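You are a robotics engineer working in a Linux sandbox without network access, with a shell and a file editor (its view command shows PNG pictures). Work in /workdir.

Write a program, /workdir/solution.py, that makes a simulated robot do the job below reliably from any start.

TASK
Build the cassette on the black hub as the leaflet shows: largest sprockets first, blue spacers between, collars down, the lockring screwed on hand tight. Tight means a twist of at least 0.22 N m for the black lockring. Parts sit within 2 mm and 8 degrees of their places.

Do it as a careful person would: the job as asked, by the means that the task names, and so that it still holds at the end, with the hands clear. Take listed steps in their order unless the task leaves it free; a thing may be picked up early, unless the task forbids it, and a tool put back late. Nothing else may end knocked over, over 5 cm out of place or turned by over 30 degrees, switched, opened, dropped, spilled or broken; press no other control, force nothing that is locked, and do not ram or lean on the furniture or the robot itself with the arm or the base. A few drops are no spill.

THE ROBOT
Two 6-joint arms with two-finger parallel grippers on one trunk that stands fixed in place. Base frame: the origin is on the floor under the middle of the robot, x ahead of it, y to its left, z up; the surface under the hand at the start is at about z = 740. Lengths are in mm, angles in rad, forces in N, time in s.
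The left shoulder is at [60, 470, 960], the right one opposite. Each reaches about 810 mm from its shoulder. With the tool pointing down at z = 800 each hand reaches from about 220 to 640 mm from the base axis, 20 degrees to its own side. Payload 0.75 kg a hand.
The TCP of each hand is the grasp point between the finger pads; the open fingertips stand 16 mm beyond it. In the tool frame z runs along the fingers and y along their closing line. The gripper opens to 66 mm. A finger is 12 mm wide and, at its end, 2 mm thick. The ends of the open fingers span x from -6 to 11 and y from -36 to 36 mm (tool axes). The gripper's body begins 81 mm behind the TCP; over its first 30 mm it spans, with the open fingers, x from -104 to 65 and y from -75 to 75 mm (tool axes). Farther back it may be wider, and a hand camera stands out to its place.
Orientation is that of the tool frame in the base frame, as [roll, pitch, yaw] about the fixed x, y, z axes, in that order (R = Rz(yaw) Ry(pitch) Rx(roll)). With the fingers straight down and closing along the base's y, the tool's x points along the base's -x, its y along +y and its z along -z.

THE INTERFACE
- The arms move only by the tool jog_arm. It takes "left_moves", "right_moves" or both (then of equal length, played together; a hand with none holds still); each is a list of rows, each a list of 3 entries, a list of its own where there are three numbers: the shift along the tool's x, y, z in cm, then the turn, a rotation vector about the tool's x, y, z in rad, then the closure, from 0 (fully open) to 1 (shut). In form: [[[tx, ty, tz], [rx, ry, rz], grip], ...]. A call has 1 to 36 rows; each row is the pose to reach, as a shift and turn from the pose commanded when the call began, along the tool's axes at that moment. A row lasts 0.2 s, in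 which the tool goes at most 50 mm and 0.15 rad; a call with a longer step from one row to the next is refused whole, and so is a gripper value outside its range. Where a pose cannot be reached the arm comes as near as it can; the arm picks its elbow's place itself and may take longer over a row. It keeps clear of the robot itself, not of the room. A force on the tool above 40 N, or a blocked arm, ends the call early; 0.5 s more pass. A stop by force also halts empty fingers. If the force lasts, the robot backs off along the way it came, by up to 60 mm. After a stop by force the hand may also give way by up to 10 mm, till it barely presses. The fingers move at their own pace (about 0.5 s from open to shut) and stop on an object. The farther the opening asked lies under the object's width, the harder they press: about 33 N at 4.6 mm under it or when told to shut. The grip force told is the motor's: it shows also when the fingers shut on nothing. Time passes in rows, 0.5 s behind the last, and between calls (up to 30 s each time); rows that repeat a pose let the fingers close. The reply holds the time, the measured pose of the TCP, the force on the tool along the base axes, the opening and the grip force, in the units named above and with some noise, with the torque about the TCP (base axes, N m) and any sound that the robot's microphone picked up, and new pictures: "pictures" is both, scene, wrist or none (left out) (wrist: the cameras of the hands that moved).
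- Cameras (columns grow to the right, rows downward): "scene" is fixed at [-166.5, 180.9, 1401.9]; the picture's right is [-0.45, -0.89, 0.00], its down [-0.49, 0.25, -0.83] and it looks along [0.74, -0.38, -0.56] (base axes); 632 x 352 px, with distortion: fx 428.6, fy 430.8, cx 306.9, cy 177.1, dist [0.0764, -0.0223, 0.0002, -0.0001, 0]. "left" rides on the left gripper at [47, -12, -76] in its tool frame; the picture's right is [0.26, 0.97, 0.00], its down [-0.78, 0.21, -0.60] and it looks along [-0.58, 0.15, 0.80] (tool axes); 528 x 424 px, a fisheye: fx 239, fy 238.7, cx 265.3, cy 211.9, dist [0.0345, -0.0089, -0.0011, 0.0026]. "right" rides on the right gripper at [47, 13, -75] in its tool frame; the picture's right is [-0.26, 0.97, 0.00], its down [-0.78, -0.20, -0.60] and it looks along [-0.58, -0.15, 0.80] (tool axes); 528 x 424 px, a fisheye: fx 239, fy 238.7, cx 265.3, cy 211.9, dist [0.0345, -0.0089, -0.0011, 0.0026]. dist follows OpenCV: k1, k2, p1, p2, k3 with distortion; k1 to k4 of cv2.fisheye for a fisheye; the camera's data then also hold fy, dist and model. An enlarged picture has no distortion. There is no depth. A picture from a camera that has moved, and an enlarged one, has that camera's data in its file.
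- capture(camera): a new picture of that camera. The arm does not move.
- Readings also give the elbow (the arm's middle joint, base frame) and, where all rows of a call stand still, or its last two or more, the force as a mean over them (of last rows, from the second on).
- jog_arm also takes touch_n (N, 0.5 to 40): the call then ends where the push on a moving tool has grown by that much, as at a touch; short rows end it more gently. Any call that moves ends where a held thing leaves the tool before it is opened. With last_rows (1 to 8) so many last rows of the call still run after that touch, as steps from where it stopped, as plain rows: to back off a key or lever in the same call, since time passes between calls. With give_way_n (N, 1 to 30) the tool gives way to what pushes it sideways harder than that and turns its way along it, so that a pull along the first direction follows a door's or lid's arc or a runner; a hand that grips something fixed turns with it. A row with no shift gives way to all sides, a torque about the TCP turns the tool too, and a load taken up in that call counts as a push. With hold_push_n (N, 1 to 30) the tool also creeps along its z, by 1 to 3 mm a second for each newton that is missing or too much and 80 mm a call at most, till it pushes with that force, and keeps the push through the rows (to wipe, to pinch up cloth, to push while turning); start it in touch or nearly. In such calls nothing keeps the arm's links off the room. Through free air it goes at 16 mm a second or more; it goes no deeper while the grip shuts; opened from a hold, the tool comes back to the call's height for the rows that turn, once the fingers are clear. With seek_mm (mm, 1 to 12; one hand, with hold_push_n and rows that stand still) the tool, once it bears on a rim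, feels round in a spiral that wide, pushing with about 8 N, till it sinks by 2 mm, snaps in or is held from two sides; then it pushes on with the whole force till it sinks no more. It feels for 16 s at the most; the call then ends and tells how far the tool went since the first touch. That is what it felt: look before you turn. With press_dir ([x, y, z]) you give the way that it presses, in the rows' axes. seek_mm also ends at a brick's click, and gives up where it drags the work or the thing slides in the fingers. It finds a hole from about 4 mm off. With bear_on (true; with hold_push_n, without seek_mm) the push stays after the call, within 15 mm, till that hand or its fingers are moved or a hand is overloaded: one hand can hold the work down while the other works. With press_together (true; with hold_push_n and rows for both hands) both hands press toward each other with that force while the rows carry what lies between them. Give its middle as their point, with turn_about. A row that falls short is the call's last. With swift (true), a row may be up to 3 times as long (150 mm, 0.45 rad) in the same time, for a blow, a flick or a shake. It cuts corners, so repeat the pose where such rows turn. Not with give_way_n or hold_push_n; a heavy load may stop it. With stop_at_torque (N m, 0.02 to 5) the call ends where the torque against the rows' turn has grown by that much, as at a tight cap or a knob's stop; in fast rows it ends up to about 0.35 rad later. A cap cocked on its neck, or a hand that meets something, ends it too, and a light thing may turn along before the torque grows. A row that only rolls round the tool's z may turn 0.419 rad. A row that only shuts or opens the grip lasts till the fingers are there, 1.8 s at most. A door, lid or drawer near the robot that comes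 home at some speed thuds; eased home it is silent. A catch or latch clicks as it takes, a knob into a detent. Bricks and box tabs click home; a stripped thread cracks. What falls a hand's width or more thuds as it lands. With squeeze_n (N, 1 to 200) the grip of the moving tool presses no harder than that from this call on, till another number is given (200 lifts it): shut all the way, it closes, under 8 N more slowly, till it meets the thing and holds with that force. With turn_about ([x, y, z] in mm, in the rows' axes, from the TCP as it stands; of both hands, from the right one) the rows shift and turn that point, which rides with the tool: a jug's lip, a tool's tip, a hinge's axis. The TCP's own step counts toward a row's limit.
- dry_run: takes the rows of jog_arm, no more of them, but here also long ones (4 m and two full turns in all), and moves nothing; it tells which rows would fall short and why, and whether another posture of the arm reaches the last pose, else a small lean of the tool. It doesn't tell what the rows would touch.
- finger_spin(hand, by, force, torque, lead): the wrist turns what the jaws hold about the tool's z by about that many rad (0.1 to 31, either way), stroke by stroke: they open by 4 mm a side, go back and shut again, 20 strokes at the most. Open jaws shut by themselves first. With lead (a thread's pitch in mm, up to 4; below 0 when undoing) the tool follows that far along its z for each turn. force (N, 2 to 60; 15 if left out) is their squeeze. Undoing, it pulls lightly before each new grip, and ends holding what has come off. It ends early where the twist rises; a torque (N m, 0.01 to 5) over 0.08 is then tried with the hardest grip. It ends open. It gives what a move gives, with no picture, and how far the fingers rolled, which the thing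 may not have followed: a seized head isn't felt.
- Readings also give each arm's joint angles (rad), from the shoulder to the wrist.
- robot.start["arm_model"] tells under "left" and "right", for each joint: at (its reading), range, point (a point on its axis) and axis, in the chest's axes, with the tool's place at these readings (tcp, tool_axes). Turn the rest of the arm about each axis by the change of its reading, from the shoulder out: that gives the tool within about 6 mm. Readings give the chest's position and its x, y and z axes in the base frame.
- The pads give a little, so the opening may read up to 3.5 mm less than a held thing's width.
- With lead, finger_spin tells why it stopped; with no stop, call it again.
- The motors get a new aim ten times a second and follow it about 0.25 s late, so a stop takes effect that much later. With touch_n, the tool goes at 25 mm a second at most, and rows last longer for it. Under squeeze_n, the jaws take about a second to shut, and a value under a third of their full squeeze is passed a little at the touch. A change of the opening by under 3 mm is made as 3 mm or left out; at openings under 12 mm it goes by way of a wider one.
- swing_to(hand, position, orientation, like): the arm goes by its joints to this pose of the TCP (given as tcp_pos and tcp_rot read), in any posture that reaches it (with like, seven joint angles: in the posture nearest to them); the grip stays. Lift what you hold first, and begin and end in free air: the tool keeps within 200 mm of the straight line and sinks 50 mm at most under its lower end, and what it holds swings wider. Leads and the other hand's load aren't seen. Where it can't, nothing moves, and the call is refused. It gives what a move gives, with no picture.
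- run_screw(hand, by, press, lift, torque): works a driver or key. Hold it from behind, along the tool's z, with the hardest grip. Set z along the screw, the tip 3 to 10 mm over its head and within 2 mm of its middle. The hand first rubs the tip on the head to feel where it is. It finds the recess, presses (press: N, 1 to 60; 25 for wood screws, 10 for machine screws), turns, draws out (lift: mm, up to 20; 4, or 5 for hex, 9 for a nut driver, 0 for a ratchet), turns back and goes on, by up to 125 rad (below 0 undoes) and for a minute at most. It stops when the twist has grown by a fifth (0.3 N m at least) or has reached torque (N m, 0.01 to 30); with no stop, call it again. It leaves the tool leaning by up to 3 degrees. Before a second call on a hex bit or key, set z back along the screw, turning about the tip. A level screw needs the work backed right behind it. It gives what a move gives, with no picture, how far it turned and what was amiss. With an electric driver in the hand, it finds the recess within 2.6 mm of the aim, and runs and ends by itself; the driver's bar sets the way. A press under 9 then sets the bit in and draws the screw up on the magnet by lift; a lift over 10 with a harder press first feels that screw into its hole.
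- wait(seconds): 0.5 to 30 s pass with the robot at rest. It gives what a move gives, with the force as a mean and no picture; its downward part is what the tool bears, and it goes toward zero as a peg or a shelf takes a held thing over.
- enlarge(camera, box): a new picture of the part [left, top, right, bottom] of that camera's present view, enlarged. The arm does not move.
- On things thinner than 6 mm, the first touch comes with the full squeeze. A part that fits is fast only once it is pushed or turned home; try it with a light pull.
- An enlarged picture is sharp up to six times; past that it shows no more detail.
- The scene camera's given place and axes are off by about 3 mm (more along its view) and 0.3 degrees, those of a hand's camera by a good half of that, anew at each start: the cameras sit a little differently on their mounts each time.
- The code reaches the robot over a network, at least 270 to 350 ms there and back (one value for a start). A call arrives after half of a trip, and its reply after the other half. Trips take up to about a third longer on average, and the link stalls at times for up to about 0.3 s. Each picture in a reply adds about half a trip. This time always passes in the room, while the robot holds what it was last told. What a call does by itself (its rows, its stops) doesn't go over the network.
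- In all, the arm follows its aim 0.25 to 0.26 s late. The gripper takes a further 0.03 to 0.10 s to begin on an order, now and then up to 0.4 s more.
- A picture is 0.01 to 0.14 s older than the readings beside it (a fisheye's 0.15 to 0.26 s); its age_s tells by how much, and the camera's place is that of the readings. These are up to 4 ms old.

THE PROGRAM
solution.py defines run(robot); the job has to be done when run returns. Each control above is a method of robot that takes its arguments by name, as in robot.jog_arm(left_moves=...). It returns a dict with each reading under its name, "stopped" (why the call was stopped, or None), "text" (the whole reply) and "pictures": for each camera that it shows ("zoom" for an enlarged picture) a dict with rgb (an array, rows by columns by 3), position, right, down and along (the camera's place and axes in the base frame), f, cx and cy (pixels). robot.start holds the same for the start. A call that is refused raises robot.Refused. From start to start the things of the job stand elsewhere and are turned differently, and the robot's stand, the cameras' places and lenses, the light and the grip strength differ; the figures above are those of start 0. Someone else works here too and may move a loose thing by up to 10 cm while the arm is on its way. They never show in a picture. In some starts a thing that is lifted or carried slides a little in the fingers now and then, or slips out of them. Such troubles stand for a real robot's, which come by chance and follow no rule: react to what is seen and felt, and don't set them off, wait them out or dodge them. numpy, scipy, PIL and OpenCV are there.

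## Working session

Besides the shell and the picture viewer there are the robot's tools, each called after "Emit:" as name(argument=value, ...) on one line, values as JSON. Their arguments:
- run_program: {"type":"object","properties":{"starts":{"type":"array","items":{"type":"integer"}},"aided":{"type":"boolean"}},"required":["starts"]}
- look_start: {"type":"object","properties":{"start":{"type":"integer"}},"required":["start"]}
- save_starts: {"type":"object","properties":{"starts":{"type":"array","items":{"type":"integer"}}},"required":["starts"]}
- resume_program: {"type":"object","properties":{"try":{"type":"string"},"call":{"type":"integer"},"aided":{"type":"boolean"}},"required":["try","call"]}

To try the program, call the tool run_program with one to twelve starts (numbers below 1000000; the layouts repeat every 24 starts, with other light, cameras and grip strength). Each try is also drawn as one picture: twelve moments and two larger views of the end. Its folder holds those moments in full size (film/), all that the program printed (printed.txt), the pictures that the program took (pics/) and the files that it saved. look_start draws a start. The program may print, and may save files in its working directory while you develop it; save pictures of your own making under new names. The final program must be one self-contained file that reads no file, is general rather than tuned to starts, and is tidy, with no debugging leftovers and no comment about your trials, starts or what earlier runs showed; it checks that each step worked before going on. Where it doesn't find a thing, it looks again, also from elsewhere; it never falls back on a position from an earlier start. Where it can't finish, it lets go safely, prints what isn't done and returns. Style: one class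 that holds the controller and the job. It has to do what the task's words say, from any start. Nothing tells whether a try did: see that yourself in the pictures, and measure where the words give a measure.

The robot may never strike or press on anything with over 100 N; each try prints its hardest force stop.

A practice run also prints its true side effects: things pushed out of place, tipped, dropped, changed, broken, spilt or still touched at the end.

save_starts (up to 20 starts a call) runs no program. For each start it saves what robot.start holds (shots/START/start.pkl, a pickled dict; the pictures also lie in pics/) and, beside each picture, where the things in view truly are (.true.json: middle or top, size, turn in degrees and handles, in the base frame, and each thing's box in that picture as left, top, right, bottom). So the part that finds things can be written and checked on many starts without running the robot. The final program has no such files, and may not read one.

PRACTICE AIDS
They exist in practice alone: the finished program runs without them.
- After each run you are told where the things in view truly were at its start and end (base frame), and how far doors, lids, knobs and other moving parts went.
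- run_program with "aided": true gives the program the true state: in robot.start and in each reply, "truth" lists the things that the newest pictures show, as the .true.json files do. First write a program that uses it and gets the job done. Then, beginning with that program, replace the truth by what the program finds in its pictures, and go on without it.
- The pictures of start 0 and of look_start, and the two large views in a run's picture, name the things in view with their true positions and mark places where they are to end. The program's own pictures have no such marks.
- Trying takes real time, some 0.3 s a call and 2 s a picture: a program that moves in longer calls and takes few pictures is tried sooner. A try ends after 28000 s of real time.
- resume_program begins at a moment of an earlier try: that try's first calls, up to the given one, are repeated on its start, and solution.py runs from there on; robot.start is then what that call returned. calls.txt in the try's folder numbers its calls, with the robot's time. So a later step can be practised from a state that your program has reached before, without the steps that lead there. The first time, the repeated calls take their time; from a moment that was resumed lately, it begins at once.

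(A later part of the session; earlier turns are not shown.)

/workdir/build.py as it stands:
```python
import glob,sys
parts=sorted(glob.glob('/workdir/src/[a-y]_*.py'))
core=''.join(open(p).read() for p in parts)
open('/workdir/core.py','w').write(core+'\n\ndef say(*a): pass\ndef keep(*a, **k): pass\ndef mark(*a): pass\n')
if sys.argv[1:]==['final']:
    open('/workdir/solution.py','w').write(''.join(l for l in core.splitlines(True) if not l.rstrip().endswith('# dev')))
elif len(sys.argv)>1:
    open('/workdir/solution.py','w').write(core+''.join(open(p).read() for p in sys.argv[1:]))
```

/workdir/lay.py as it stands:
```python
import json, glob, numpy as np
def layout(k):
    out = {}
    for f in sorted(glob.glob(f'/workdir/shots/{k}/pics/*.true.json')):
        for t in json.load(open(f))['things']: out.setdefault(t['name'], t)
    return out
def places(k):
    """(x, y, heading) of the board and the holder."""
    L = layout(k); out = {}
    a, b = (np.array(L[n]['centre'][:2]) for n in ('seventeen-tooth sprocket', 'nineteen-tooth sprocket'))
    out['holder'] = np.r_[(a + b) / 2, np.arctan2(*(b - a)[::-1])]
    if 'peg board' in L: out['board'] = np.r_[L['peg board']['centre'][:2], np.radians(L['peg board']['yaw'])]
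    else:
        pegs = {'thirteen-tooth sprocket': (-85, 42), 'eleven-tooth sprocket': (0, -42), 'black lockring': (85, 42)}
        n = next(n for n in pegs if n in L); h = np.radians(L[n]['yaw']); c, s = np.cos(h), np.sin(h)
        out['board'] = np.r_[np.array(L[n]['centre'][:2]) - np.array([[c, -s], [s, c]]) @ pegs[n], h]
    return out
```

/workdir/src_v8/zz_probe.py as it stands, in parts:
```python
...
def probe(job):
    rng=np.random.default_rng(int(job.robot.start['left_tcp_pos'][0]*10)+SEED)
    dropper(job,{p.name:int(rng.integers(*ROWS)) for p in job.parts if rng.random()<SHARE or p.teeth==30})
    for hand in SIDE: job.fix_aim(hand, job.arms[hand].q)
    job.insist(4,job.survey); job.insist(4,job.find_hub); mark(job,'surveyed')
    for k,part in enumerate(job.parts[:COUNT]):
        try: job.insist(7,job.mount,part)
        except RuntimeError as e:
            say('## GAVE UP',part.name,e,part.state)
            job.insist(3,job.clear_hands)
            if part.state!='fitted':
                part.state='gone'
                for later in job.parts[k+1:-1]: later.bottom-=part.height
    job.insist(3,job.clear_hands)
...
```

```bash
cd /workdir && python3 build.py && time python3 fake.py 0 7 2>&1 | tail -40; cat dv.py; cat show.py | head -40
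```

```text
== layout 0 [416.5   56.    -1.31] [ 457.   -287.     -1.71]
   sprocket cluster   carry 574 grasp left face True 0.0 1.0 0.49 0.33 36.33
   first spacer       carry 399 grasp right rim True 0.0 1.0 0.81 0.77 89.32
   21-tooth sprocket  carry 586 grasp left face True 0.0 1.0 0.8 0.33 38.06
   second spacer      carry 380 grasp right rim True 0.0 1.0 0.81 0.77 89.36
   19-tooth sprocket  carry 586 grasp left face True 0.0 1.0 0.23 0.24 23.59
   third spacer       carry 432 grasp right rim True 0.0 1.0 0.87 0.77 90.35
   17-tooth sprocket  carry 515 grasp left face True 0.0 1.0 0.87 0.34 40.47
   15-tooth sprocket  carry 486 grasp left face True 0.0 1.0 0.57 0.34 38.27
   13-tooth sprocket  carry 419 grasp right rim True 0.0 1.0 0.74 0.74 84.71
   11-tooth sprocket  carry 364 grasp right rim True 0.0 1.0 0.87 0.77 90.66
   lockring           carry 398 grasp right rim True 0.0 1.0 0.84 0.77 90.3|ring margin 0.64|ring margin 0.83|ring margin 0.64
   rows 2281 cpu 7
== layout 7 [502.5   91.    -1.79] [ 513.03 -355.72   -1.5 ]
   sprocket cluster   carry 383 grasp left face True 0.0 1.0 0.59 0.35 39.45
   first spacer       carry 375 grasp right rim True 0.0 1.0 0.82 0.77 89.52
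   21-tooth sprocket  carry 532 grasp left face True 0.0 1.0 0.5 0.35 38.5
   second spacer      carry 395 grasp right rim True 0.0 1.0 0.72 0.77 83.4
   19-tooth sprocket  carry 354 grasp left face True 0.0 1.0 0.57 0.35 38.68
   third spacer       carry 467 grasp right rim True 0.0 1.0 0.87 0.77 90.32
   17-tooth sprocket  carry 552 grasp left face True 0.0 1.0 0.64 0.34 38.51
   15-tooth sprocket  carry 469 grasp left face True 0.0 1.0 0.7 0.34 38.88
   13-tooth sprocket  carry 319 grasp right rim True 0.0 1.0 0.74 0.76 84.89
   11-tooth sprocket  carry 378 grasp right rim True 0.0 1.0 0.83 0.77 90.04
   lockring           carry 444 grasp right rim True 0.0 1.0 0.77 0.77 88.73|ring margin 0.64|ring margin 0.83|ring margin 0.64
   rows 2292 cpu 7
import sys,re
lines=open(f'/workdir/runs/{sys.argv[1]}/dev.txt').read().split('\n')
skip=sys.argv[2].split(',') if len(sys.argv)>2 else ['settled','pressed','off ','held','lowered','spot','survey','brought']
n=0
for l in lines:
    s=l.strip()
    if s.startswith('spot'): n+=1
    if s.startswith('spot') and float(s.split()[-1])>0.28 or not any(s.startswith(k) or s.startswith('## '+k) for k in skip):
        print((f'({n}) ' if n else '')+re.sub(r' +',' ',l)[:200]); n=0
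from lib import *
import sys
P={p.name:p for p in cassette_parts()}
def prep(v):
    if v.rgb.dtype==np.uint8: v.rgb=v.rgb.astype(np.float32)/v.balance
    c=getattr(v,'covers',[]); mask_fingers(v,[c for h in SIDE for c in finger_corners(v.tools[h],v.open[h])]); v.covers=c or []; return v
def outline_of(v,part,T):
    side=1 if (v.T[:3,3]-T[:3,3])@T[:3,2]>0 else -1
    return np.vstack(part_outlines(part.kind,part.teeth,side))
def picture(v,size=440,label='',marks=True):
    prep(v); im=bgr(v.rgb,0.6,0.65); s=size/max(im.shape); im=cv2.resize(im,None,fx=s,fy=s,interpolation=cv2.INTER_AREA if s<1 else cv2.INTER_CUBIC)
    if marks and getattr(v,'fit',None) is not None and v.part:
        v.covers=[]
        dots(im,project(v,carry(v.fit,in_sight(v,outline_of(v,P[v.part],v.fit),v.fit)[:,0])),(0,255,0),s,0.7)
    if marks and getattr(v,'hub',None) is not None:
        dots(im,project(v,carry(v.hub,in_sight(v,np.vstack(hub_outlines()),v.hub)[:,0])),(255,255,0),s,0.5)
    cv2.putText(im,f'{label} {v.call} {v.hand} {getattr(v,"tag","")}',(4,14),0,0.5,(0,255,255)); return im
if __name__=='__main__':
    ims=[]; size=440; marks=True
    for a in sys.argv[1:]:
        if a.isdigit(): size=int(a); continue
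        if a=='plain': marks=False; continue
        r,_,sel=a.partition(':'); D=load(r)
        V=[v for v in D.views if not sel or any(int(x.split('-')[0])<=v.call<=int(x.split('-')[-1]) if x[0].isdigit() else getattr(v,'tag','')==x for x in sel.split(','))]
        ims+=[picture(v,size,r[:3],marks) for v in V]
    print(len(ims)); m.mont(ims[-16:],'v/m.png',min(1800//size,len(ims)))
real	0m14.367s
user	0m14.348s
sys	0m0.108s
```

```bash
cd /workdir && sed -i 's/^SEED,SHARE,COUNT,ROWS=.*/SEED,SHARE,COUNT,ROWS=3,0.55,11,(5,60)/' src/zz_probe.py && sed -i 's/ or p.teeth==30})/})/' src/zz_probe.py && python3 build.py src/z_dev.py src/zz_probe.py && tail -18 solution.py
```

```text
        return real(**k)
    spy.jog_arm=jog_arm
def probe(job):
    rng=np.random.default_rng(int(job.robot.start['left_tcp_pos'][0]*10)+SEED)
    dropper(job,{p.name:int(rng.integers(*ROWS)) for p in job.parts if rng.random()<SHARE})
    for hand in SIDE: job.fix_aim(hand, job.arms[hand].q)
    job.insist(4,job.survey); job.insist(4,job.find_hub); mark(job,'surveyed')
    for k,part in enumerate(job.parts[:COUNT]):
        try: job.insist(7,job.mount,part)
        except RuntimeError as e:
            say('## GAVE UP',part.name,e,part.state)
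            job.insist(3,job.clear_hands)
            if part.state!='fitted':
                part.state='gone'
                for later in job.parts[k+1:-1]: later.bottom-=part.height
    job.insist(3,job.clear_hands)
SEED,SHARE,COUNT,ROWS=3,0.55,11,(5,60)
run=dev(probe)
```

Emit:
run_program(starts=[3,9,12,21], aided=true)

```text
start 3: the program ran to its end; ended at 1366 s after 643 calls; force stops 0; side effects: none; picture: runs/037_start3/film.png
truly, at the start (base frame, mm): sprocket cluster middle [522.0, 44.0, 812.0], turned 95.0 degrees; blue spacer middle [434.0, -287.0, 763.0], turned -61.0 degrees; twenty-one-tooth sprocket middle [513.0, 124.0, 794.0], turned 5.0 degrees; blue spacer middle [517.0, -435.0, 763.0], turned -61.0 degrees; nineteen-tooth sprocket middle [523.0, 5.0, 790.0], turned 5.0 degrees; blue spacer middle [549.0, -320.0, 763.0], turned -61.0 degrees; seventeen-tooth sprocket middle [510.0, 164.0, 786.0], turned 5.0 degrees; fifteen-tooth sprocket middle [518.0, 85.0, 782.0], turned -85.0 degrees; thirteen-tooth sprocket middle [507.0, -246.0, 764.0], turned -61.0 degrees; eleven-tooth sprocket middle [475.0, -361.0, 764.0], turned -61.0 degrees; black lockring middle [590.0, -394.0, 757.0], turned -61.0 degrees; sprocket holder middle [518.0, 85.0, 759.0], turned -85.0 degrees
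truly, at the end (base frame, mm): sprocket cluster middle [510.0, -105.0, 868.0], turned -90.0 degrees; blue spacer middle [510.0, -105.0, 875.0], turned -99.0 degrees; twenty-one-tooth sprocket middle [510.0, -105.0, 877.0], turned -90.0 degrees; blue spacer middle [510.0, -105.0, 883.0], turned 39.0 degrees; nineteen-tooth sprocket middle [510.0, -105.0, 881.0], turned -90.0 degrees; blue spacer middle [510.0, -105.0, 879.0], turned 0.0 degrees; seventeen-tooth sprocket middle [510.0, -105.0, 885.0], turned -89.0 degrees; fifteen-tooth sprocket middle [510.0, -105.0, 889.0], turned -89.0 degrees; thirteen-tooth sprocket middle [510.0, -105.0, 893.0], turned -9.0 degrees; eleven-tooth sprocket middle [510.0, -105.0, 897.0], turned -130.0 degrees; black lockring middle [510.0, -105.0, 899.0], turned -99.0 degrees; peg board middle [512.0, -340.0, 752.0], turned -61.0 degrees
Trouble: the sprocket cluster left the fingers
Trouble: probe
Trouble: probe
Trouble: the 17-tooth sprocket left the fingers
Trouble: the 13-tooth sprocket left the fingers
Trouble: probe
Trouble: the lockring left the fingers

start 9: the program ran to its end; ended at 6260 s after 3021 calls; force stops 7, the hardest at 40 N; side effects: none; picture: runs/037_start9/film.png
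truly, at the start (base frame, mm): sprocket cluster middle [476.0, 48.0, 812.0], turned 111.0 degrees; blue spacer middle [331.0, -116.0, 763.0], turned -76.0 degrees; twenty-one-tooth sprocket middle [445.0, 123.0, 794.0], turned 21.0 degrees; blue spacer middle [372.0, -281.0, 763.0], turned -76.0 degrees; nineteen-tooth sprocket middle [488.0, 11.0, 790.0], turned 21.0 degrees; blue spacer middle [433.0, -178.0, 763.0], turned -76.0 degrees; seventeen-tooth sprocket middle [431.0, 161.0, 786.0], turned 21.0 degrees; fifteen-tooth sprocket middle [461.0, 87.0, 782.0], turned -69.0 degrees; thirteen-tooth sprocket middle [412.0, -96.0, 764.0], turned -76.0 degrees; eleven-tooth sprocket middle [351.0, -199.0, 764.0], turned -76.0 degrees; black lockring middle [453.0, -261.0, 757.0], turned -76.0 degrees; sprocket holder middle [461.0, 86.0, 759.0], turned -69.0 degrees; peg board middle [392.0, -188.0, 752.0], turned -76.0 degrees; yellow scrap tray middle [620.0, 290.0, 755.0], turned -90.0 degrees
truly, at the end (base frame, mm): sprocket cluster middle [510.0, -105.0, 868.0], turned -90.0 degrees; blue spacer middle [510.0, -105.0, 875.0], turned -149.0 degrees; twenty-one-tooth sprocket middle [510.0, -105.0, 877.0], turned -50.0 degrees; nineteen-tooth sprocket middle [510.0, -105.0, 881.0], turned -169.0 degrees; blue spacer middle [510.0, -105.0, 879.0], turned -121.0 degrees; seventeen-tooth sprocket middle [510.0, -105.0, 885.0], turned -90.0 degrees; fifteen-tooth sprocket middle [510.0, -105.0, 888.0], turned -50.0 degrees; thirteen-tooth sprocket middle [510.0, -105.0, 893.0], turned -90.0 degrees; eleven-tooth sprocket middle [510.0, -105.0, 897.0], turned -50.0 degrees; black lockring middle [510.0, -105.0, 899.0], turned -130.0 degrees; new ratchet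 ring middle [470.0, 550.0, 744.0], turned -90.0 degrees; peg board middle [389.0, -189.0, 752.0], turned -75.0 degrees; black freehub body middle [500.0, 615.0, 760.0], turned -90.0 degrees
rs
Trouble: the 21-tooth sprocket is not on its seat
Trouble: the 21-tooth sprocket is not on its seat
Trouble: the 21-tooth sprocket is not on its seat
Trouble: the 21-tooth sprocket is not on its seat
Trouble: the 21-tooth sprocket is not on its seat
Trouble: the 21-tooth sprocket is not on its seat
Trouble: the 21-tooth sprocket is not on its seat
Trouble: the second spacer is not on its seat
Trouble: the second spacer is not on its seat
Trouble: the 19-tooth sprocket left the fingers
Trouble: the 19-tooth sprocket is not on its seat
Trouble: the 19-tooth sprocket is not on its seat
Trouble: the 19-tooth sprocket is not on its seat
Trouble: the 19-tooth sprocket is not on its seat
Trouble: the 19-tooth sprocket is not on its seat
Trouble: the 19-tooth sprocket is not on its seat
Trouble: the third spacer left the fingers
Trouble: the third spacer is not on its seat
Trouble: the third spacer is not on its seat
Trouble: the third spacer is not on its seat
Trouble: the third spacer is not on its seat
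Trouble: the third spacer is not on its seat
Trouble: the third spacer is not on its seat
Trouble: the 17-tooth sprocket left the fingers
Trouble: the 17-tooth sprocket is not on its seat
Trouble: the 17-tooth sprocket is not on its seat
Trouble: the 17-tooth sprocket is not on its seat
Trouble: the 17-tooth sprocket is not on its seat
Trouble: the 17-tooth sprocket is not on its seat
Trouble: the 17-tooth sprocket is not on its seat
Trouble: the 15-tooth sprocket is not on its seat
Trouble: the 15-tooth sprocket is not on its seat
Trouble: the 15-tooth sprocket is not on its seat
Trouble: the 15-tooth sprocket is not on its seat
Trouble: the 15-tooth sprocket is not on its seat
Trouble: the 15-tooth sprocket is not on its seat
Trouble: the 15-tooth sprocket is not on its seat
Trouble: the 13-tooth sprocket left the fingers
Trouble: the 13-tooth sprocket is not on its seat
Trouble: the 13-tooth sprocket is not on its seat
Trouble: the 13-tooth sprocket is not on its seat
Trouble: the 13-tooth sprocket is not on its seat
Trouble: the 13-tooth sprocket is not on its seat
Trouble: the 13-tooth sprocket is not on its seat
Trouble: the 11-tooth sprocket left the fingers
Trouble: the 11-tooth sprocket is not on its seat
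Trouble: the 11-tooth sprocket is not on its seat
Trouble: the 11-tooth sprocket is not on its seat
Trouble: the 11-tooth sprocket is not on its seat
Trouble: the 11-tooth sprocket is not on its seat
Trouble: the 11-tooth sprocket is not on its seat

start 12: the program ran to its end; ended at 2934 s after 1481 calls; force stops 1, the hardest at 40 N; side effects: none; picture: runs/037_start12/film.png
truly, at the start (base frame, mm): sprocket cluster middle [424.0, 81.0, 812.0], turned 80.0 degrees; blue spacer middle [424.0, -206.0, 763.0], turned -103.0 degrees; twenty-one-tooth sprocket middle [436.0, 161.0, 794.0], turned -10.0 degrees; blue spacer middle [385.0, -371.0, 763.0], turned -103.0 degrees; nineteen-tooth sprocket middle [415.0, 43.0, 790.0], turned -10.0 degrees; blue spacer middle [486.0, -308.0, 763.0], turned -103.0 degrees; seventeen-tooth sprocket middle [444.0, 201.0, 786.0], turned -10.0 degrees; fifteen-tooth sprocket middle [431.0, 122.0, 782.0], turned -100.0 degrees; thirteen-tooth sprocket middle [506.0, -225.0, 764.0], turned -103.0 degrees; eleven-tooth sprocket middle [405.0, -288.0, 764.0], turned -103.0 degrees; black lockring middle [466.0, -391.0, 757.0], turned -103.0 degrees; sprocket holder middle [431.0, 122.0, 759.0], turned -100.0 degrees; peg board middle [445.0, -298.0, 752.0], turned -103.0 degrees; yellow scrap tray middle [620.0, 290.0, 755.0], turned -90.0 degrees
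truly, at the end (base frame, mm): sprocket cluster middle [611.0, -203.0, 745.0], turned -123.0 degrees; blue spacer middle [510.0, -105.0, 864.0], turned -149.0 degrees; twenty-one-tooth sprocket middle [510.0, -105.0, 866.0], turned -169.0 degrees; blue spacer middle [510.0, -105.0, 868.0], turned 30.0 degrees; nineteen-tooth sprocket middle [505.0, -196.0, 761.0], turned 60.0 degrees; blue spacer middle [279.0, -411.0, 741.0], turned -177.0 degrees; seventeen-tooth sprocket middle [510.0, -105.0, 870.0], turned -49.0 degrees; fifteen-tooth sprocket middle [510.0, -105.0, 874.0], turned -50.0 degrees; thirteen-tooth sprocket middle [337.0, -95.0, 742.0], turned 144.0 degrees; eleven-tooth sprocket middle [510.0, -105.0, 878.0], turned -130.0 degrees; black lockring middle [510.0, -105.0, 899.0], turned -166.0 degrees; peg board middle [446.0, -298.0, 752.0], turned -103.0 degrees
Trouble: the sprocket cluster left the fingers
Trouble: the sprocket cluster left the fingers
Trouble: the sprocket cluster left the fingers
Trouble: the sprocket cluster left the fingers
Trouble: the fingers missed the sprocket cluster
Trouble: the sprocket cluster is not to be seen in the fingers
Trouble: the sprocket cluster is not to be seen in the fingers
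Trouble: the 21-tooth sprocket left the fingers
Trouble: stopped in row 19 (right hand): the force on the tool passed its limit at 40 N (the readings are from after the stop) (hand on the other arm); the commanded pose is now the measured one
Trouble: the 21-tooth sprocket left the fingers
Trouble: the second spacer is not on its seat
Trouble: the 19-tooth sprocket left the fingers
Trouble: there is no room to grip the 19-tooth sprocket
Trouble: there is no room to grip the 19-tooth sprocket
Trouble: there is no room to grip the 19-tooth sprocket
Trouble: there is no room to grip the 19-tooth sprocket
Trouble: there is no room to grip the 19-tooth sprocket
Trouble: there is no room to grip the 19-tooth sprocket
Trouble: the 13-tooth sprocket is not in its place
Trouble: the fingers missed the 13-tooth sprocket
Trouble: the fingers missed the 13-tooth sprocket
Trouble: the fingers missed the 13-tooth sprocket
Trouble: the 13-tooth sprocket is not in its place
Trouble: the fingers missed the 13-tooth sprocket
Trouble: the fingers missed the 13-tooth sprocket
Trouble: the 11-tooth sprocket left the fingers

start 21: the program ran to its end; ended at 1609 s after 831 calls; force stops 0; side effects: none; picture: runs/037_start21/film.png
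truly, at the start (base frame, mm): sprocket cluster middle [465.0, 49.0, 812.0], turned 108.0 degrees; blue spacer middle [408.0, -244.0, 763.0], turned -100.0 degrees; twenty-one-tooth sprocket middle [438.0, 125.0, 794.0], turned 18.0 degrees; blue spacer middle [379.0, -411.0, 763.0], turned -100.0 degrees; nineteen-tooth sprocket middle [476.0, 11.0, 790.0], turned 18.0 degrees; blue spacer middle [476.0, -341.0, 763.0], turned -100.0 degrees; seventeen-tooth sprocket middle [426.0, 163.0, 786.0], turned 18.0 degrees; fifteen-tooth sprocket middle [452.0, 88.0, 782.0], turned -72.0 degrees; thirteen-tooth sprocket middle [491.0, -258.0, 764.0], turned -100.0 degrees; eleven-tooth sprocket middle [393.0, -327.0, 764.0], turned -100.0 degrees; black lockring middle [462.0, -425.0, 757.0], turned -100.0 degrees; sprocket holder middle [452.0, 88.0, 759.0], turned -72.0 degrees; peg board middle [435.0, -334.0, 752.0], turned -100.0 degrees
truly, at the end (base frame, mm): sprocket cluster middle [510.0, -105.0, 868.0], turned -90.0 degrees; blue spacer middle [510.0, -105.0, 875.0], turned -101.0 degrees; twenty-one-tooth sprocket middle [641.0, -1.0, 741.0], turned 138.0 degrees; blue spacer middle [510.0, -105.0, 881.0], turned -42.0 degrees; nineteen-tooth sprocket middle [510.0, -105.0, 879.0], turned -91.0 degrees; blue spacer middle [510.0, -105.0, 877.0], turned -150.0 degrees; seventeen-tooth sprocket middle [510.0, -105.0, 883.0], turned -90.0 degrees; fifteen-tooth sprocket middle [510.0, -105.0, 886.0], turned -90.0 degrees; thirteen-tooth sprocket middle [510.0, -105.0, 891.0], turned -130.0 degrees; eleven-tooth sprocket middle [510.0, -105.0, 895.0], turned 30.0 degrees; black lockring middle [510.0, -105.0, 899.0], turned -78.0 degrees; peg board middle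 [436.0, -334.0, 752.0], turned -100.0 degrees; new ratchet ring middle [470.0, 550.0, 744.0], turned -90.0 degrees; black freehub body middle [500.0, 615.0, 760.0], turned -90.0 degrees; ratchet spring middle [540.0, 550.0, 743.0], turned -90.0 degrees
Trouble: the first spacer left the fingers
Trouble: the 21-tooth sprocket left the fingers
Trouble: there is no room to grip the 21-tooth sprocket
Trouble: there is no room to grip the 21-tooth sprocket
Trouble: there is no room to grip the 21-tooth sprocket
Trouble: there is no room to grip the 21-tooth sprocket
Trouble: there is no room to grip the 21-tooth sprocket
Trouble: there is no room to grip the 21-tooth sprocket
Trouble: the third spacer left the fingers
Trouble: the lockring left the fingers
```

```bash
cd /workdir; python3 dv.py 037_start9 | head -120
```

```text
hub [ 509.73 -102.26 897.7 ] [ 0.01 -0.26 0.7 ] [ 0. 0. -0.09] 0.75
 grasp left face True 0.0 1.0 0.4 0.35 38.08
 close [ 0.23 -0.38 0.59] [ -1.34 0.67 -120.43] 0.62
 take left face True 0.0 1.0 0.38 0.35
 gripped 10.0 33.0 [ 1.01 0.23 -1.28] [1.8, -2.3, -0.1]
## drop sprocket cluster [476.57 48.65 859.59] [ 0.36 -0.93 -0.01]
TROUBLE the sprocket cluster left the fingers
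(1)  spot [474.04 49.41 745. ] [475.78 50.29 811.77] [ 0.36 -0.93 -0.02] 0.54
 confirm [476.49 51.65 811.79] [ 0.36 -0.93 -0.02] 0.59
 grasp left face True 0.0 1.0 0.39 0.35 38.02
 close [1.23 0.89 1.25] [ -0.13 -0.25 -120.47] 0.62
 take left face True 0.0 1.0 0.38 0.35
 gripped 10.0 33.0 [-0.32 -0.04 -0.65] [0.0, 2.7, -1.3]
 wide 0.49
 seat [0.16 0.15 0.25] [ 0.14 0. -0.36] 0.51 hub [-0.01 -0.16 -0.17] 0.62
## done sprocket cluster call 93 t 233.8 real 162
 grasp right rim True 0.0 1.0 0.83 0.75 87.53
 close [ 0.53 -0.25 0.04] [-0.13 0.03 -0. ] 0.64
 take right rim True 0.0 1.0 0.84 0.75
 gripped 40.5 32.8 [0.2 0.12 0.1 ] [3.4, 2.6, 1.1]
## drop first spacer [ 509.46 -102.84 891.44] [0.01 0.01 1. ]
TROUBLE probe
 wide 0.12
 wide 0.29
call 133 jog_arm t 304.9 STOP stopped in row 1 (right hand): the force on the tool passed its limit at 40 N (the readings are from after the stop); the commanded pose is now the measured one [] [300.4
TROUBLE stopped in row 1 (right hand): the force on the tool passed its limit at 40 N (the readings are from after the stop); the commanded pose is now the measured one
call 136 jog_arm t 310.8 STOP stopped in row 7 (right hand): the force on the tool passed its limit at 40 N (the readings are from after the stop); the commanded pose is now the measured one [] [300.3
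TROUBLE stopped in row 7 (right hand): the force on the tool passed its limit at 40 N (the readings are from after the stop); the commanded pose is now the measured one
call 138 jog_arm t 314.8 STOP stopped in row 9 (right hand): the force on the tool passed its limit at 40 N (the readings are from after the stop); the commanded pose is now the measured one [] [300.4
call 140 jog_arm t 318.8 STOP stopped in row 7 (right hand): the force on the tool passed its limit at 40 N (the readings are from after the stop); the commanded pose is now the measured one [] [300.3
TROUBLE stopped in row 7 (right hand): the force on the tool passed its limit at 40 N (the readings are from after the stop); the commanded pose is now the measured one
call 142 jog_arm t 321.8 STOP stopped in row 6 (right hand): the force on the tool passed its limit at 40 N (the readings are from after the stop); the commanded pose is now the measured one [] [300.3
call 144 jog_arm t 325.5 STOP stopped in row 5 (right hand): the force on the tool passed its limit at 40 N (the readings are from after the stop); the commanded pose is now the measured one [] [300.4
TROUBLE stopped in row 5 (right hand): the force on the tool passed its limit at 40 N (the readings are from after the stop); the commanded pose is now the measured one
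call 147 jog_arm t 331.5 STOP stopped in row 5 (right hand): the force on the tool passed its limit at 40 N (the readings are from after the stop); the commanded pose is now the measured one [] [300.3
TROUBLE stopped in row 5 (right hand): the force on the tool passed its limit at 40 N (the readings are from after the stop); the commanded pose is now the measured one
TROUBLE the first spacer left the fingers
## GAVE UP first spacer the first spacer left the fingers lost
 grasp left face True 0.0 1.0 0.72 0.35 40.05
 close [-0.9 -2.93 1.1 ] [-0.08 -0.12 2.12] 0.63
 take left face True 0.0 1.0 0.74 0.35
 gripped 0.8 32.4 [ 0.12 0.49 -0.87] [-1.1, 1.6, 1.4]
 wide 0.59
 seat [-0.39 0.2 2.71] [0.17 0.11 0.02] 0.36 hub [-0.19 0. -0.53] 0.67
 seat [-0.4 0.01 2.91] [-0.24 -0.01 0.03] 0.39 hub [ 0.37 -0.31 -0.71] 0.68
 seat [-0.16 0.43 2.76] [ 0.35 0.01 -0.15] 0.42 hub [ 0.34 0.82 -0.28] 0.69
 seat [-0.37 0.4 2.72] [ 0.17 0.26 -0.19] 0.42 hub [ 0.12 0.41 -0.28] 0.69
TROUBLE the 21-tooth sprocket is not on its seat
(1)  spot [ 509.73 -102.26 877.7 ] [ 510.22 -101.28 876.89] [ 0. -0.01 1. ] 0.48
 confirm [ 510.49 -102.15 876.14] [0. 0. 1.] 0.36
 seat [-0.33 0.45 2.66] [ 0.26 0.14 -0.21] 0.39 hub [ 0.1 -0.17 -0.39] 0.71
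 seat [-0.42 0.25 2.75] [-0.07 0.08 -0.28] 0.42 hub [ 0.52 -0.24 -0.41] 0.67
 seat [-0.16 0.39 2.83] [ 0.29 0.1 -0.11] 0.41 hub [-0.06 0.72 -0.03] 0.67
 seat [-0.32 0.44 2.74] [ 0.15 0.25 -0.28] 0.4 hub [-0.04 0.19 -0.16] 0.68
TROUBLE the 21-tooth sprocket is not on its seat
(20)  spot [ 509.73 -102.26 877.7 ] [ 510.06 -101.53 876.85] [-0.01 0. 1. ] 0.42
 confirm [ 510.09 -102.03 876.6 ] [-0. -0.01 1. ] 0.34
 seat [ 0.59 -0.03 2.66] [ 0.01 -0.31 -0.31] 0.4 hub [ 0.11 0.02 -0.15] 0.7
 seat [0.42 0.13 2.79] [ 0.02 0.06 -0.37] 0.43 hub [ 0.67 -0.12 -0.5 ] 0.67
 seat [ 0.42 -0.09 2.87] [-0.05 -0.27 -0.14] 0.42 hub [-0.02 0.76 -0.08] 0.68
 seat [0.59 0.01 2.71] [ 0.09 -0.29 -0.2 ] 0.4 hub [-0. 0.38 -0.24] 0.69
TROUBLE the 21-tooth sprocket is not on its seat
(20)  spot [ 509.73 -102.26 877.7 ] [ 510.1 -101.64 876.6 ] [-0.01 -0. 1. ] 0.44
 confirm [ 510.03 -101.93 876.67] [-0. -0.01 1. ] 0.33
 seat [-0.23 0.57 2.65] [ 0.32 0.12 -0.23] 0.4 hub [-0. -0.08 -0.18] 0.7
 seat [-0.33 0.31 2.77] [-0.04 0.02 -0.34] 0.44 hub [ 0.35 -0.4 -0.42] 0.67
 seat [-0.11 0.48 2.84] [ 0.29 0.1 -0.1 ] 0.43 hub [-0.1 0.61 0.04] 0.67
 seat [-0.07 0.4 2.7 ] [ 0.25 0.14 -0.48] 0.42 hub [ 0.27 0.39 -0.19] 0.68
TROUBLE the 21-tooth sprocket is not on its seat
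(1)  spot [ 509.73 -102.26 877.7 ] [ 510.43 -101.75 876.89] [0. 0. 1.] 0.46
 confirm [ 510.21 -101.7 876.85] [-0.01 -0. 1. ] 0.4
 seat [-0.01 0.45 2.69] [ 0.18 0.14 -0.46] 0.42 hub [-0.2 -0.07 -0.04] 0.71
 seat [-0.11 0.22 2.77] [ 0.03 -0.05 -0.56] 0.44 hub [ 0.4 -0.32 -0.63] 0.69
 seat [0.09 0.51 2.78] [ 0.34 0.04 -0.35] 0.44 hub [-0.01 0.5 -0.14] 0.67
 seat [0.02 0.43 2.78] [ 0.2 0.17 -0.49] 0.41 hub [0.04 0.54 0.11] 0.69
TROUBLE the 21-tooth sprocket is not on its seat
(1)  confirm [ 510.69 -102.25 876.57] [ 0. -0. 1.] 0.39
 seat [ 0.37 -0.3 2.74] [ 0.1 -0.23 -0.49] 0.41 hub [ 0.07 -0.04 -0.14] 0.69
 seat [ 0.29 -0.14 2.73] [-0.03 -0.04 -0.62] 0.44 hub [ 0.69 -0.22 -0.5 ] 0.68
 seat [ 0.26 -0.39 2.8 ] [-0.09 -0.29 -0.3 ] 0.43 hub [ 0.35 0.46 -0.09] 0.68
 seat [ 0.43 -0.24 2.7 ] [ 0.07 -0.22 -0.38] 0.4 hub [ 0.22 0.42 -0. ] 0.69
TROUBLE the 21-tooth sprocket is not on its seat
(20)  spot [ 509.73 -102.26 877.7 ] [ 510.26 -101.66 876.81] [-0.01 -0. 1. ] 0.44
 confirm [ 510.25 -102.15 876.84] [-0. -0. 1.] 0.34
 seat [0.07 0.53 2.65] [ 0.19 0.11 -0.37] 0.41 hub [ 0.02 -0.05 -0.25] 0.73
 seat [-0.04 0.32 2.73] [-0.06 -0.04 -0.48] 0.43 hub [ 0.5 -0.43 -0.54] 0.69
 seat [0.23 0.49 2.74] [ 0.36 0.12 -0.3 ] 0.44 hub [0.14 0.71 0.17] 0.69
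 seat [0.02 0.37 2.83] [ 0.21 0.22 -0.21] 0.43 hub [0.12 0.08 0.13] 0.69
TROUBLE the 21-tooth sprocket is not on its seat
## GAVE UP 21-tooth sprocket the 21-tooth sprocket is not on its seat lost
 grasp right rim True 0.0 1.0 0.68 0.75 78.13
 close [-0.7 0.84 0.21] [-0.02 0.05 -0. ] 0.65
 take right rim True 0.0 1.0 0.68 0.75
 gripped 40.5 33.2 [0.26 0.45 0.18] [2.0, 0.3, 1.1]
 seat [ 0.72 -0.66 6.14] [-1.21 -1.15 -0. ] 0.36 hub [-0.07 0.43 0.18] 0.67
 seat [0.54 0.13 6.04] [-0.18 0.59 -0. ] 0.48 hub [ 0.57 -0.44 -0.36] 0.68
 seat [-0.12 -0.39 5.95] [0.48 0.52 0. ] 0.42 hub [-0.24 0.58 -0.42] 0.69
 seat [ 0.84 -0.47 6.77] [-1.14 -1.25 -0. ] 0.42 hub [-0.01 0.07 -0.14] 0.72
TROUBLE the second spacer is not on its seat
(48)  spot [ 509.73 -102.26 877.7 ] [ 510.52 -103.56 880.59] [ 0.02 -0.02 1. ] 0.58
 confirm [ 509.4 -103.56 880.36] [0. 0. 1.] 0.3
 seat [0.03 0.99 6.58] [ 0.55 0.15 -0. ] 0.41 hub [ 0.15 -0.65 -0.4 ] 0.74
 seat [-0.24 0.28 6.13] [-0.56 -0.57 0. ] 0.46 hub [ 0.29 -0.47 -0.59] 0.68
 seat [ 0.56 -0.09 6.07] [-0.2 -0.29 0. ] 0.4 hub [-0.04 0.53 0.16] 0.71
 seat [0.37 0.68 6.59] [ 0.73 -0.92 -0. ] 0.41 hub [ 0.06 0.34 -0.07] 0.71
TROUBLE the second spacer is not on its seat
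(48)  spot [ 509.73 -102.26 877.7 ] [ 510.48 -103.6 880. ] [ 0.01 -0. 1. ] 0.56
 confirm [ 509.59 -103.36 880.88] [-0. -0.01 1. ] 0.29
(387) ## GAVE UP second spacer the second spacer is nowhere to be seen lost
 grasp left face True 0.0 1.0 0.15 0.15 14.96
 close [-0.24 1.07 -0.24] [-0.17 0.04 2.08] 0.65
 take left face True 0.0 1.0 0.14 0.23
 gripped 0.8 32.6 [-0.57 0.04 -1.06] [-7.5, 13.5, 0.3]
call 1154 heard thud
## drop 19-tooth sprocket [ 319.1 -162.03 989.4 ] [-0.89 0.28 -0.36]
TROUBLE the 19-tooth sprocket left the fingers
(1)  spot [ 278.72 -132.42 745. ] [ 278.69 -158.82 746.95] [-0.14 -0.05 0.99] 0.8
 confirm [ 279.15 -158.85 746.38] [-0.14 -0.03 0.99] 0.65
 grasp right wall False 0.0 0.25 0.61 None 3.06
 close [0.34 0.52 0.18] [0.26 0.14 0.09] 0.62Traceback (most recent call last):
  File "/workdir/dv.py", line 9, in <module>
    print((f'({n}) ' if n else '')+re.sub(r' +',' ',l)[:200]); n=0
    ~~~~~^^^^^^^^^^^^^^^^^^^^^^^^^^^^^^^^^^^^^^^^^^^^^^^^^^^^
BrokenPipeError: [Errno 32] Broken pipe
```

```bash
cd /workdir && python3 dv.py 037_start12 | head -230
```

```text
hub [513.92 -99.1 898.33] [-0.44 0.42 1.33] [ 0. 0. -0.] 0.75
 grasp left face True 0.0 1.0 0.72 0.36 41.69
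 close [ 0.29 -0.47 0.3 ] [ -0.92 0.63 -120.2 ] 0.49
 take left face True 0.0 1.0 0.73 0.36
 gripped 10.2 23.4 [ 1.34 -0.33 -1.11] [-0.8, 1.7, -0.6]
## drop sprocket cluster [ 515.61 -100.76 924.79] [-0. 0. 1.]
call 53 heard thud
TROUBLE the sprocket cluster left the fingers
(8)  spot [ 582.37 -167.88 745. ] [ 609.04 -140.84 751.03] [0.09 0. 1. ] 0.61
 confirm [ 607.47 -140.15 750.92] [ 0.09 -0. 1. ] 0.59
 grasp right wall False 0.0 0.1 0.08 None 0.15
 close [0.55 0.83 0.1 ] [ -0.2 -0.19 120.11] 0.62
 take right wall False 0.0 0.1 0.07 None
 gripped 35.1 22.8 [ 3.97 -1.31 -7.2 ] [-7.2, -3.9, 5.2]
call 81 jog_arm t 225.3 STOP stopped in row 3 (right hand): the held thing left the tool; the commanded pose is now the measured one [] [300.5, 420.1, 1080.6] [605.6, -181.7, 784.9]
TROUBLE the sprocket cluster left the fingers
(1)  spot [ 609.71 -139.18 745. ] [ 613.02 -146.17 750.36] [0.09 0. 1. ] 0.69
 confirm [ 612.94 -145.67 751.02] [0.09 0. 1. ] 0.61
 grasp right wall False 0.0 0.2 0.05 None 0.22
 close [-0.52 0.59 -0.59] [0.09 0.04 0.11] 0.63
 take right wall False 0.0 0.1 0.06 None
 gripped 36.2 22.6 [ 3.42 -1. -5.98] [12.3, 7.3, 2.0]
call 100 jog_arm t 264.8 STOP stopped in row 3 (right hand): the held thing left the tool; the commanded pose is now the measured one [] [300.4, 420.2, 1080.0] [605.8, -189.2, 783.8]
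TROUBLE the sprocket cluster left the fingers
(1)  spot [ 613.93 -145.8 745. ] [ 620.32 -156.49 750.01] [0.08 0. 1. ] 0.7
 confirm [ 619.77 -156.16 750.35] [0.08 0. 1. ] 0.59
 grasp right wall False 0.0 0.1 0.06 None 0.12
 close [ 0.55 0.25 -0.54] [ 0.05 -0.02 0.05] 0.63
 take right wall False 0.0 0.1 0.06 None
 gripped 46.5 22.6 [-0.22 0.12 -0.59] [15.3, 9.1, -0.6]
 meeting left face True 1.0 0.91 0.36 0.47 [35.98 36.82 92.07 87.1 68.81 47.19]
call 125 jog_arm t 323.0 STOP stopped in row 13 (right hand): the held thing left the tool; the commanded pose is now the measured one [] [300.2, 420.3, 1080.0] [492.5, -150.1, 918.8]
TROUBLE the sprocket cluster left the fingers
(3)  spot [ 592.26 -216.11 745. ] [ 603.32 -216.96 750. ] [ 0.08 -0.02 1. ] 0.6
 confirm [ 602.5 -217.18 750.14] [ 0.08 -0.02 1. ] 0.57
 grasp right wall False 0.0 0.25 0.36 None 1.78
 close [0.66 0.49 0.47] [ -0.02 0.02 -119.99] 0.52
 take right wall False 0.0 0.25 0.35 None
 gripped 52.1 23.4 [ 0.16 -0.21 -0.33] [11.0, 5.6, 0.5]
TROUBLE the fingers missed the sprocket cluster
 grasp right wall False 0.0 0.25 0.29 None 1.44
 close [-0.52 0.13 -0.15] [-0.02 0.01 0.02] 0.46
 take right wall False 0.0 0.25 0.28 None
 gripped 49.4 23.2 [-0.32 0.09 -0.18] [-1.2, -1.2, 0.0]
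 meeting left face True 1.0 0.77 0.36 0.46 [53.1 42.69 49.03 14.87 85.74 61.98]
 close [-8.95 3.58 -2.16] [11.31 33.41 1.15] 0.09
 close [-10.77 3.64 -4.65] [12.43 21.95 23.41] 0.13
TROUBLE the sprocket cluster is not to be seen in the fingers
 meeting left face True 1.0 0.97 0.36 0.47 [ 75.8 32.65 117. -141.44 66.7 140.38]
 close [ 4.07 -4.74 2.94] [ 9.01 22.63 6.54] 0.1
 close [12.64 -7.41 8.88] [ -1.51 25.28 -41.34] 0.1
TROUBLE the sprocket cluster is not to be seen in the fingers
## GAVE UP sprocket cluster the sprocket cluster is not to be seen in the fingers held
 grasp right rim True 0.0 1.0 0.82 0.71 82.2
 close [-0.39 -0.76 0.17] [ 0.01 0.05 -0. ] 0.69
 take right rim True 0.0 1.0 0.82 0.71
 gripped 40.8 22.8 [ 0.6 0.3 -0.02] [4.6, 2.8, 0.0]
 seat [0.72 0.3 1.85] [ 0.19 -2.77 0. ] 0.41 hub [ 0.01 0.72 -0.09] 0.76
## done first spacer call 224 t 576.9 real 489
 grasp left face True 0.0 1.0 0.97 0.34 40.98
 close [ 1. -3.88 -0.67] [ 0.03 0.07 122.76] 0.57
 take left face True 0.0 1.0 0.87 0.34
 gripped 1.1 22.4 [-0.79 -0.3 -0.53] [0.0, 0.1, 0.5]
## drop 21-tooth sprocket [440.15 161.31 886.27] [-0.16 -0.99 0.05]
TROUBLE the 21-tooth sprocket left the fingers
(1)  spot [435.16 166.19 745. ] [444.73 169.54 776.4 ] [-0.1 -0.6 0.8] 0.52
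 confirm [443.27 169.14 775.87] [-0.1 -0.59 0.8 ] 0.62
 grasp left wall False 0.0 0.1 0.61 None 0.61
 close [ 2.18 -0.31 -1.52] [ -0.14 -0.17 -119.88] 0.67
 take left wall False 0.0 0.15 0.49 None
 gripped 26.9 23.1 [ 0.88 0.18 -0.42] [-3.3, 2.8, 0.3]
 meeting right face True 1.0 0.94 0.13 0.21 [ 69.97 32.42 70.03 -18.93 66.23 147.85]
 close [ 1.21 -0.17 1.17] [ -1.15 1.44 120.29] 0.51
 take right face True 0.0 1.0 0.93 None
call 273 jog_arm t 691.7 STOP stopped in row 19 (right hand): the force on the tool passed its limit at 40 N (the readings are from after the stop) (hand on the other arm); the commanded pose is now t
TROUBLE stopped in row 19 (right hand): the force on the tool passed its limit at 40 N (the readings are from after the stop) (hand on the other arm); the commanded pose is now the measured one
 meeting right face True 1.0 0.92 None 0.2 [ 52.75 32.01 70.26 29.78 68.57 111.44]
 close [-0.92 1.38 1.2 ] [ 0.25 0.49 120.08] 0.57
 take right face True 0.0 1.0 0.56 None
 gripped 1.1 22.9 [-0.51 -0.5 0.9 ] [5.6, 4.6, 0.0]
call 292 jog_arm t 732.0 STOP stopped in row 3 (right hand): the held thing left the tool; the commanded pose is now the measured one [] [348.7, 83.8, 866.9] [376.8, -10.9, 895.2]
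TROUBLE the 21-tooth sprocket left the fingers
(1)  spot [363.36 30.93 745. ] [375.13 57.9 781.74] [-0.95 0.15 0.28] 0.59
 confirm [376.45 57.98 781.53] [-0.95 0.15 0.28] 0.66
 grasp left face True 0.0 1.0 0.31 0.34 33.57
 close [ 0.75 0.28 -0.09] [ -0.29 0.27 120.4 ] 0.67
 take left face True 0.0 1.0 0.25 0.34
 gripped 1.2 22.6 [ 0.41 -0.28 0.13] [3.1, -0.4, 0.5]
 wide 0.71
 seat [ 0.07 0.11 12.48] [-2.45 9.19 -0.34] 0.44 hub [ 0.27 -0.67 -0.27] 0.73
 seat [-0.07 0.16 12.32] [-2.56 9.47 -0.12] 0.46 hub [-0.01 -1.21 -1.03] 0.69
 seat [0.04 0.33 0.32] [-0.02 0.02 0.12] 0.62 hub [ 0.46 0.49 -0.14] 0.72
## done 21-tooth sprocket call 360 t 895.2 real 776
 grasp right rim True 0.0 1.0 0.82 0.71 82.12
 close [-0.18 0.02 0.23] [ 0.06 -0.01 0. ] 0.66
 take right rim True 0.0 1.0 0.82 0.71
 gripped 40.5 22.8 [-1.21 -0.93 0.58] [-3.1, -1.6, 2.0]
 wide 0.22
 seat [ 0.33 0.29 24.36] [ 0.81 -0.78 -0. ] 0.14 hub [-0.45 0.32 -0.13] 0.63
 seat [-0.17 1.09 29.8 ] [-0.69 -2.75 -0. ] 0.27 hub [ 0.22 -0.63 -0.27] 0.61
 seat [-0.25 0.1 1.08] [-1.38 -1.88 -0. ] 0.14 hub [ 0.73 0.32 -0.32] 0.6
 seat [-0.36 -0.01 8.63] [1.08 2.6 0. ] 0.14 hub [-0.28 -0.02 -0.1 ] 0.63
TROUBLE the second spacer is not on its seat
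(435) ## GAVE UP second spacer the second spacer is nowhere to be seen lost
 grasp left face True 0.0 1.0 0.79 0.35 40.86
 close [0.5 4.03 0.26] [ 0.01 0.17 -1.56] 0.51
 take left face True 0.0 1.0 0.77 0.35
 gripped 0.8 22.9 [ 0.22 -0.03 -1.69] [-2.1, 2.3, 0.1]
call 967 heard thud
## drop 19-tooth sprocket [ 513.73 -100.19 948.06] [-0.02 0.02 1. ]
TROUBLE the 19-tooth sprocket left the fingers
(3)  spot [ 496.1 -175.85 745. ] [ 514.42 -193.64 761.58] [0.05 0.25 0.97] 0.59
 confirm [ 514.52 -194.14 760.91] [0.05 0.25 0.97] 0.64
TROUBLE there is no room to grip the 19-tooth sprocket
(1)  spot [ 514.52 -194.14 745. ] [ 514.45 -193.44 761.02] [0.04 0.25 0.97] 0.54
 confirm [ 514.58 -194.21 760.89] [0.05 0.25 0.97] 0.65
TROUBLE there is no room to grip the 19-tooth sprocket
(1)  spot [ 514.58 -194.21 745. ] [ 514.62 -193.57 760.78] [0.04 0.25 0.97] 0.55
 confirm [ 514.46 -194.21 760.83] [0.05 0.25 0.97] 0.65
TROUBLE there is no room to grip the 19-tooth sprocket
(1)  spot [ 514.46 -194.21 745. ] [ 514.62 -193.48 761.01] [0.04 0.25 0.97] 0.55
 confirm [ 514.38 -193.99 760.55] [0.05 0.25 0.97] 0.65
TROUBLE there is no room to grip the 19-tooth sprocket
(1)  spot [ 514.38 -193.99 745. ] [ 514.37 -193.51 760.83] [0.04 0.25 0.97] 0.55
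 confirm [ 514.49 -194.05 761.02] [0.05 0.25 0.97] 0.64
TROUBLE there is no room to grip the 19-tooth sprocket
(1)  spot [ 514.49 -194.05 745. ] [ 514.74 -193.73 760.97] [0.04 0.25 0.97] 0.56
 confirm [ 514.38 -194.23 760.5 ] [0.05 0.25 0.97] 0.65
TROUBLE there is no room to grip the 19-tooth sprocket
## GAVE UP 19-tooth sprocket there is no room to grip the 19-tooth sprocket lost
 grasp right rim True 0.0 1.0 0.87 0.71 82.86
call 1012 heard thud
 close [1.12 0.89 0.12] [ 0.02 -0.02 0. ] 0.58
 take right rim True 0.0 1.0 0.87 0.71
 gripped 40.6 23.1 [1.71 1.02 1.24] [-2.0, -2.2, 2.5]
 wide 0.32
 seat [-0.61 0.24 1.97] [-0.12 1.37 0. ] 0.37 hub [-0.32 0.49 -0.26] 0.76
## done third spacer call 1057 t 2067.1 real 2648
 grasp left face True 0.0 1.0 0.88 0.34 39.73
 close [ 1.2 -3.85 -0.87] [-0.8 -2.02 44.88] 0.4
 take left face True 0.0 1.0 0.78 0.35
 gripped 0.8 23.4 [-0.11 0.21 -0.4 ] [4.7, -3.1, 0.4]
 wide 0.39
 seat [-0.11 0.6 3.37] [ 1.97 5.62 -0.72] 0.22 hub [-0.05 -0.66 -0.36] 0.73
 seat [-0.16 0.03 6.06] [ 1.55 10.08 -0.59] 0.56 hub [ 0.17 -0.86 -1.07] 0.71
 seat [ 0.21 0.42 -0.05] [ 0.17 -0.04 0.34] 0.51 hub [ 0.3 0.43 -0.07] 0.74
## done 17-tooth sprocket call 1111 t 2190.3 real 2725
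 grasp left face True 0.0 1.0 0.67 0.36 40.27
 close [0.08 4.73 1.4 ] [ -0.5 -0.42 117.64] 0.52
 take left face True 0.0 1.0 0.6 0.36
 gripped 0.8 22.4 [ 0.31 0.27 -0.96] [0.0, 0.6, 0.0]
 wide 0.61
 wide 0.4
 seat [ 0.21 -0.07 0.08] [0.28 0.08 0.42] 0.4 hub [ 0.03 -0.84 -0.97] 0.75
## done 15-tooth sprocket call 1144 t 2272.9 real 2772
 grasp right rim True 0.0 1.0 0.78 0.71 82.05
 close [-2.39 -3.26 1.02] [ 0.07 0.04 148.03] 0.07
 close [-4.96 1.13 4.86] [ 0.03 0.01 -12.01] 0.06
slab board [-0.27 0.79 0. ]
 grasp right rim True 0.0 1.0 0.78 0.71 82.05
 close [-17.58 6.95 -1.22] [ 0.03 -0.01 166.23] 0.08
 close [ -0.12 -11.95 -0.84] [ 0.01 0.03 -57.65] 0.06
TROUBLE the 13-tooth sprocket is not in its place
(2)  spot [ 580.43 -219.29 745. ] [ 605.12 -216.1 752.67] [ 0.07 -0.02 1. ] 0.3
 confirm [ 604.13 -217.64 753.39] [ 0.07 -0.01 1. ] 0.34
 grasp right rim True 0.0 1.0 0.32 0.7 36.0
 close [-1.33 -1.01 0.26] [-0.63 0.15 39.94] 0.33
 take right rim True 0.0 1.0 0.3 0.7
 gripped 0.0 18.3 [-3.86 0.48 -4.11] [-2.8, -1.7, 0.9]
TROUBLE the fingers missed the 13-tooth sprocket
 grasp right rim True 0.0 1.0 0.24 0.71 27.97
 close [-6.58 -1.31 0.18] [ -0.01 -0.17 -157.82] 0.32
 take right rim True 0.0 1.0 0.23 0.71
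 gripped 0.0 17.5 [-4.86 -3.13 -3.49] [9.4, 3.9, 1.4]
TROUBLE the fingers missed the 13-tooth sprocket
 grasp right rim True 0.0 1.0 0.22 0.68 25.18
 close [ 8.11 -3.29 -0.21] [ 0.85 0.62 43.91] 0.34
 take right rim True 0.0 1.0 0.19 0.7
 gripped 0.0 18.2 [-4.38 2.57 -3.82] [3.0, 2.0, 0.6]
TROUBLE the fingers missed the 13-tooth sprocket
 grasp right rim True 0.0 0.2 0.45 0.81 10.44
 close [-5.45 -2.59 -5.62] [ 1.03 1.65 79.38] 0.21
 close [-6.29 -3.79 -6.9 ] [ 29.93 -174.52 -0.72] 0.24
TROUBLE the 13-tooth sprocket is not in its place
(10)  spot [ 604.85 -200.6 745. ] [ 610.18 -201.48 747.54] [-0. -0. 1.] 0.3
 confirm [ 609.18 -201.69 748.35] [-0. -0. 1.] 0.33
 grasp right rim True 0.0 1.0 0.3 0.7 34.55
 close [-1.02 -0.93 0.36] [ 0.16 -0. 120.09] 0.33
 take right rim True 0.0 1.0 0.3 0.7
 gripped 0.0 16.1 [-3.81 0.63 -4.24] [-12.1, -4.9, 0.1]
TROUBLE the fingers missed the 13-tooth sprocket
 grasp right rim True 0.0 1.0 0.25 0.71 28.46
 close [1.07 2.98 0.06] [ -0.01 -0.08 -156.02] 0.32
 take right rim True 0.0 1.0 0.25 0.71
 gripped 0.0 17.0 [-4.26 0.89 -3.9 ] [-8.0, -5.0, 0.2]
TROUBLE the fingers missed the 13-tooth sprocket
## GAVE UP 13-tooth sprocket the fingers missed the 13-tooth sprocket found
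 grasp right rim True 0.0 1.0 0.87 0.71 83.37
 close [-0.04 0.9 0.32] [-0.04 0.02 -0.17] 0.69
 take right rim True 0.0 1.0 0.88 0.71
 gripped 46.3 23.1 [1.1 0.29 0.91] [-0.3, -0.9, 5.4]
## drop 11-tooth sprocket [ 490.21 -180.24 966.37] [-0.12 -0.14 0.98]
TROUBLE the 11-tooth sprocket left the fingers
(9)  spot [ 502.23 -183.32 745. ] [ 478.6 -178.55 759.1 ] [-0.1 0.25 0.96] 0.59
 confirm [ 479.04 -178.34 758.45] [-0.1 0.24 0.96] 0.58
 grasp right rim True 0.0 0.5 0.31 0.85 18.11
 close [-0.98 -1.27 0.52] [-0.19 -0.02 0.09] 0.61
 take right rim True 0.0 0.3 0.49 0.9
 gripped 46.3 23.0 [ 0.57 -0.62 0.16] [1.1, 2.3, -2.1]
 wide 0.7
 seat [ 0.01 -0.12 0.18] [0.07 0.14 0.09] 0.58 hub [-0.24 0.6 -0.34] 0.72
## done 11-tooth sprocket call 1366 t 2696.1 real 3092
 grasp right rim True 0.0 1.0 0.86 0.71 83.14
 close [-1.04 -1.3 -0.03] [ 0.02 -0.03 0. ] 0.75
 take right rim True 0.0 1.0 0.86 0.71
 gripped 37.7 23.2 [0.21 0.27 0.16] [3.5, 0.1, -0.9]
 ring [-0.93 -0.68 4.08] [-0. 0. 1.] 0.67
 stroke 0 False [0. 0.1] 1.0 18.6
 stroke 1 False [0. 0.04] 0.4 17.8
 stroke 2 False [0. 0.03] -0.1 17.7
 ring [-0.81 -0.76 3.25] [-0. 0. 1.] 0.63
 stroke 3 False [0. 0.04] 0.1 18.0
 stroke 4 False [0. 0.09] 0.7 18.0
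 stroke 5 False [0. 0.04] 0.2 17.6
 ring [-0.95 -0.71 2.58] [-0. 0. 1.] 0.67
 stroke 6 False [0. 0.1] 0.1 17.6
 stroke 7 False [0. 0.06] 0.8 17.9
 stroke 8 False [0. 0.02] -0.7 18.1
 ring [-0.79 -0.9 1.38] [-0. 0. 1.] 0.71
 stroke 9 False [0. 0.21] -0.1 17.5
```

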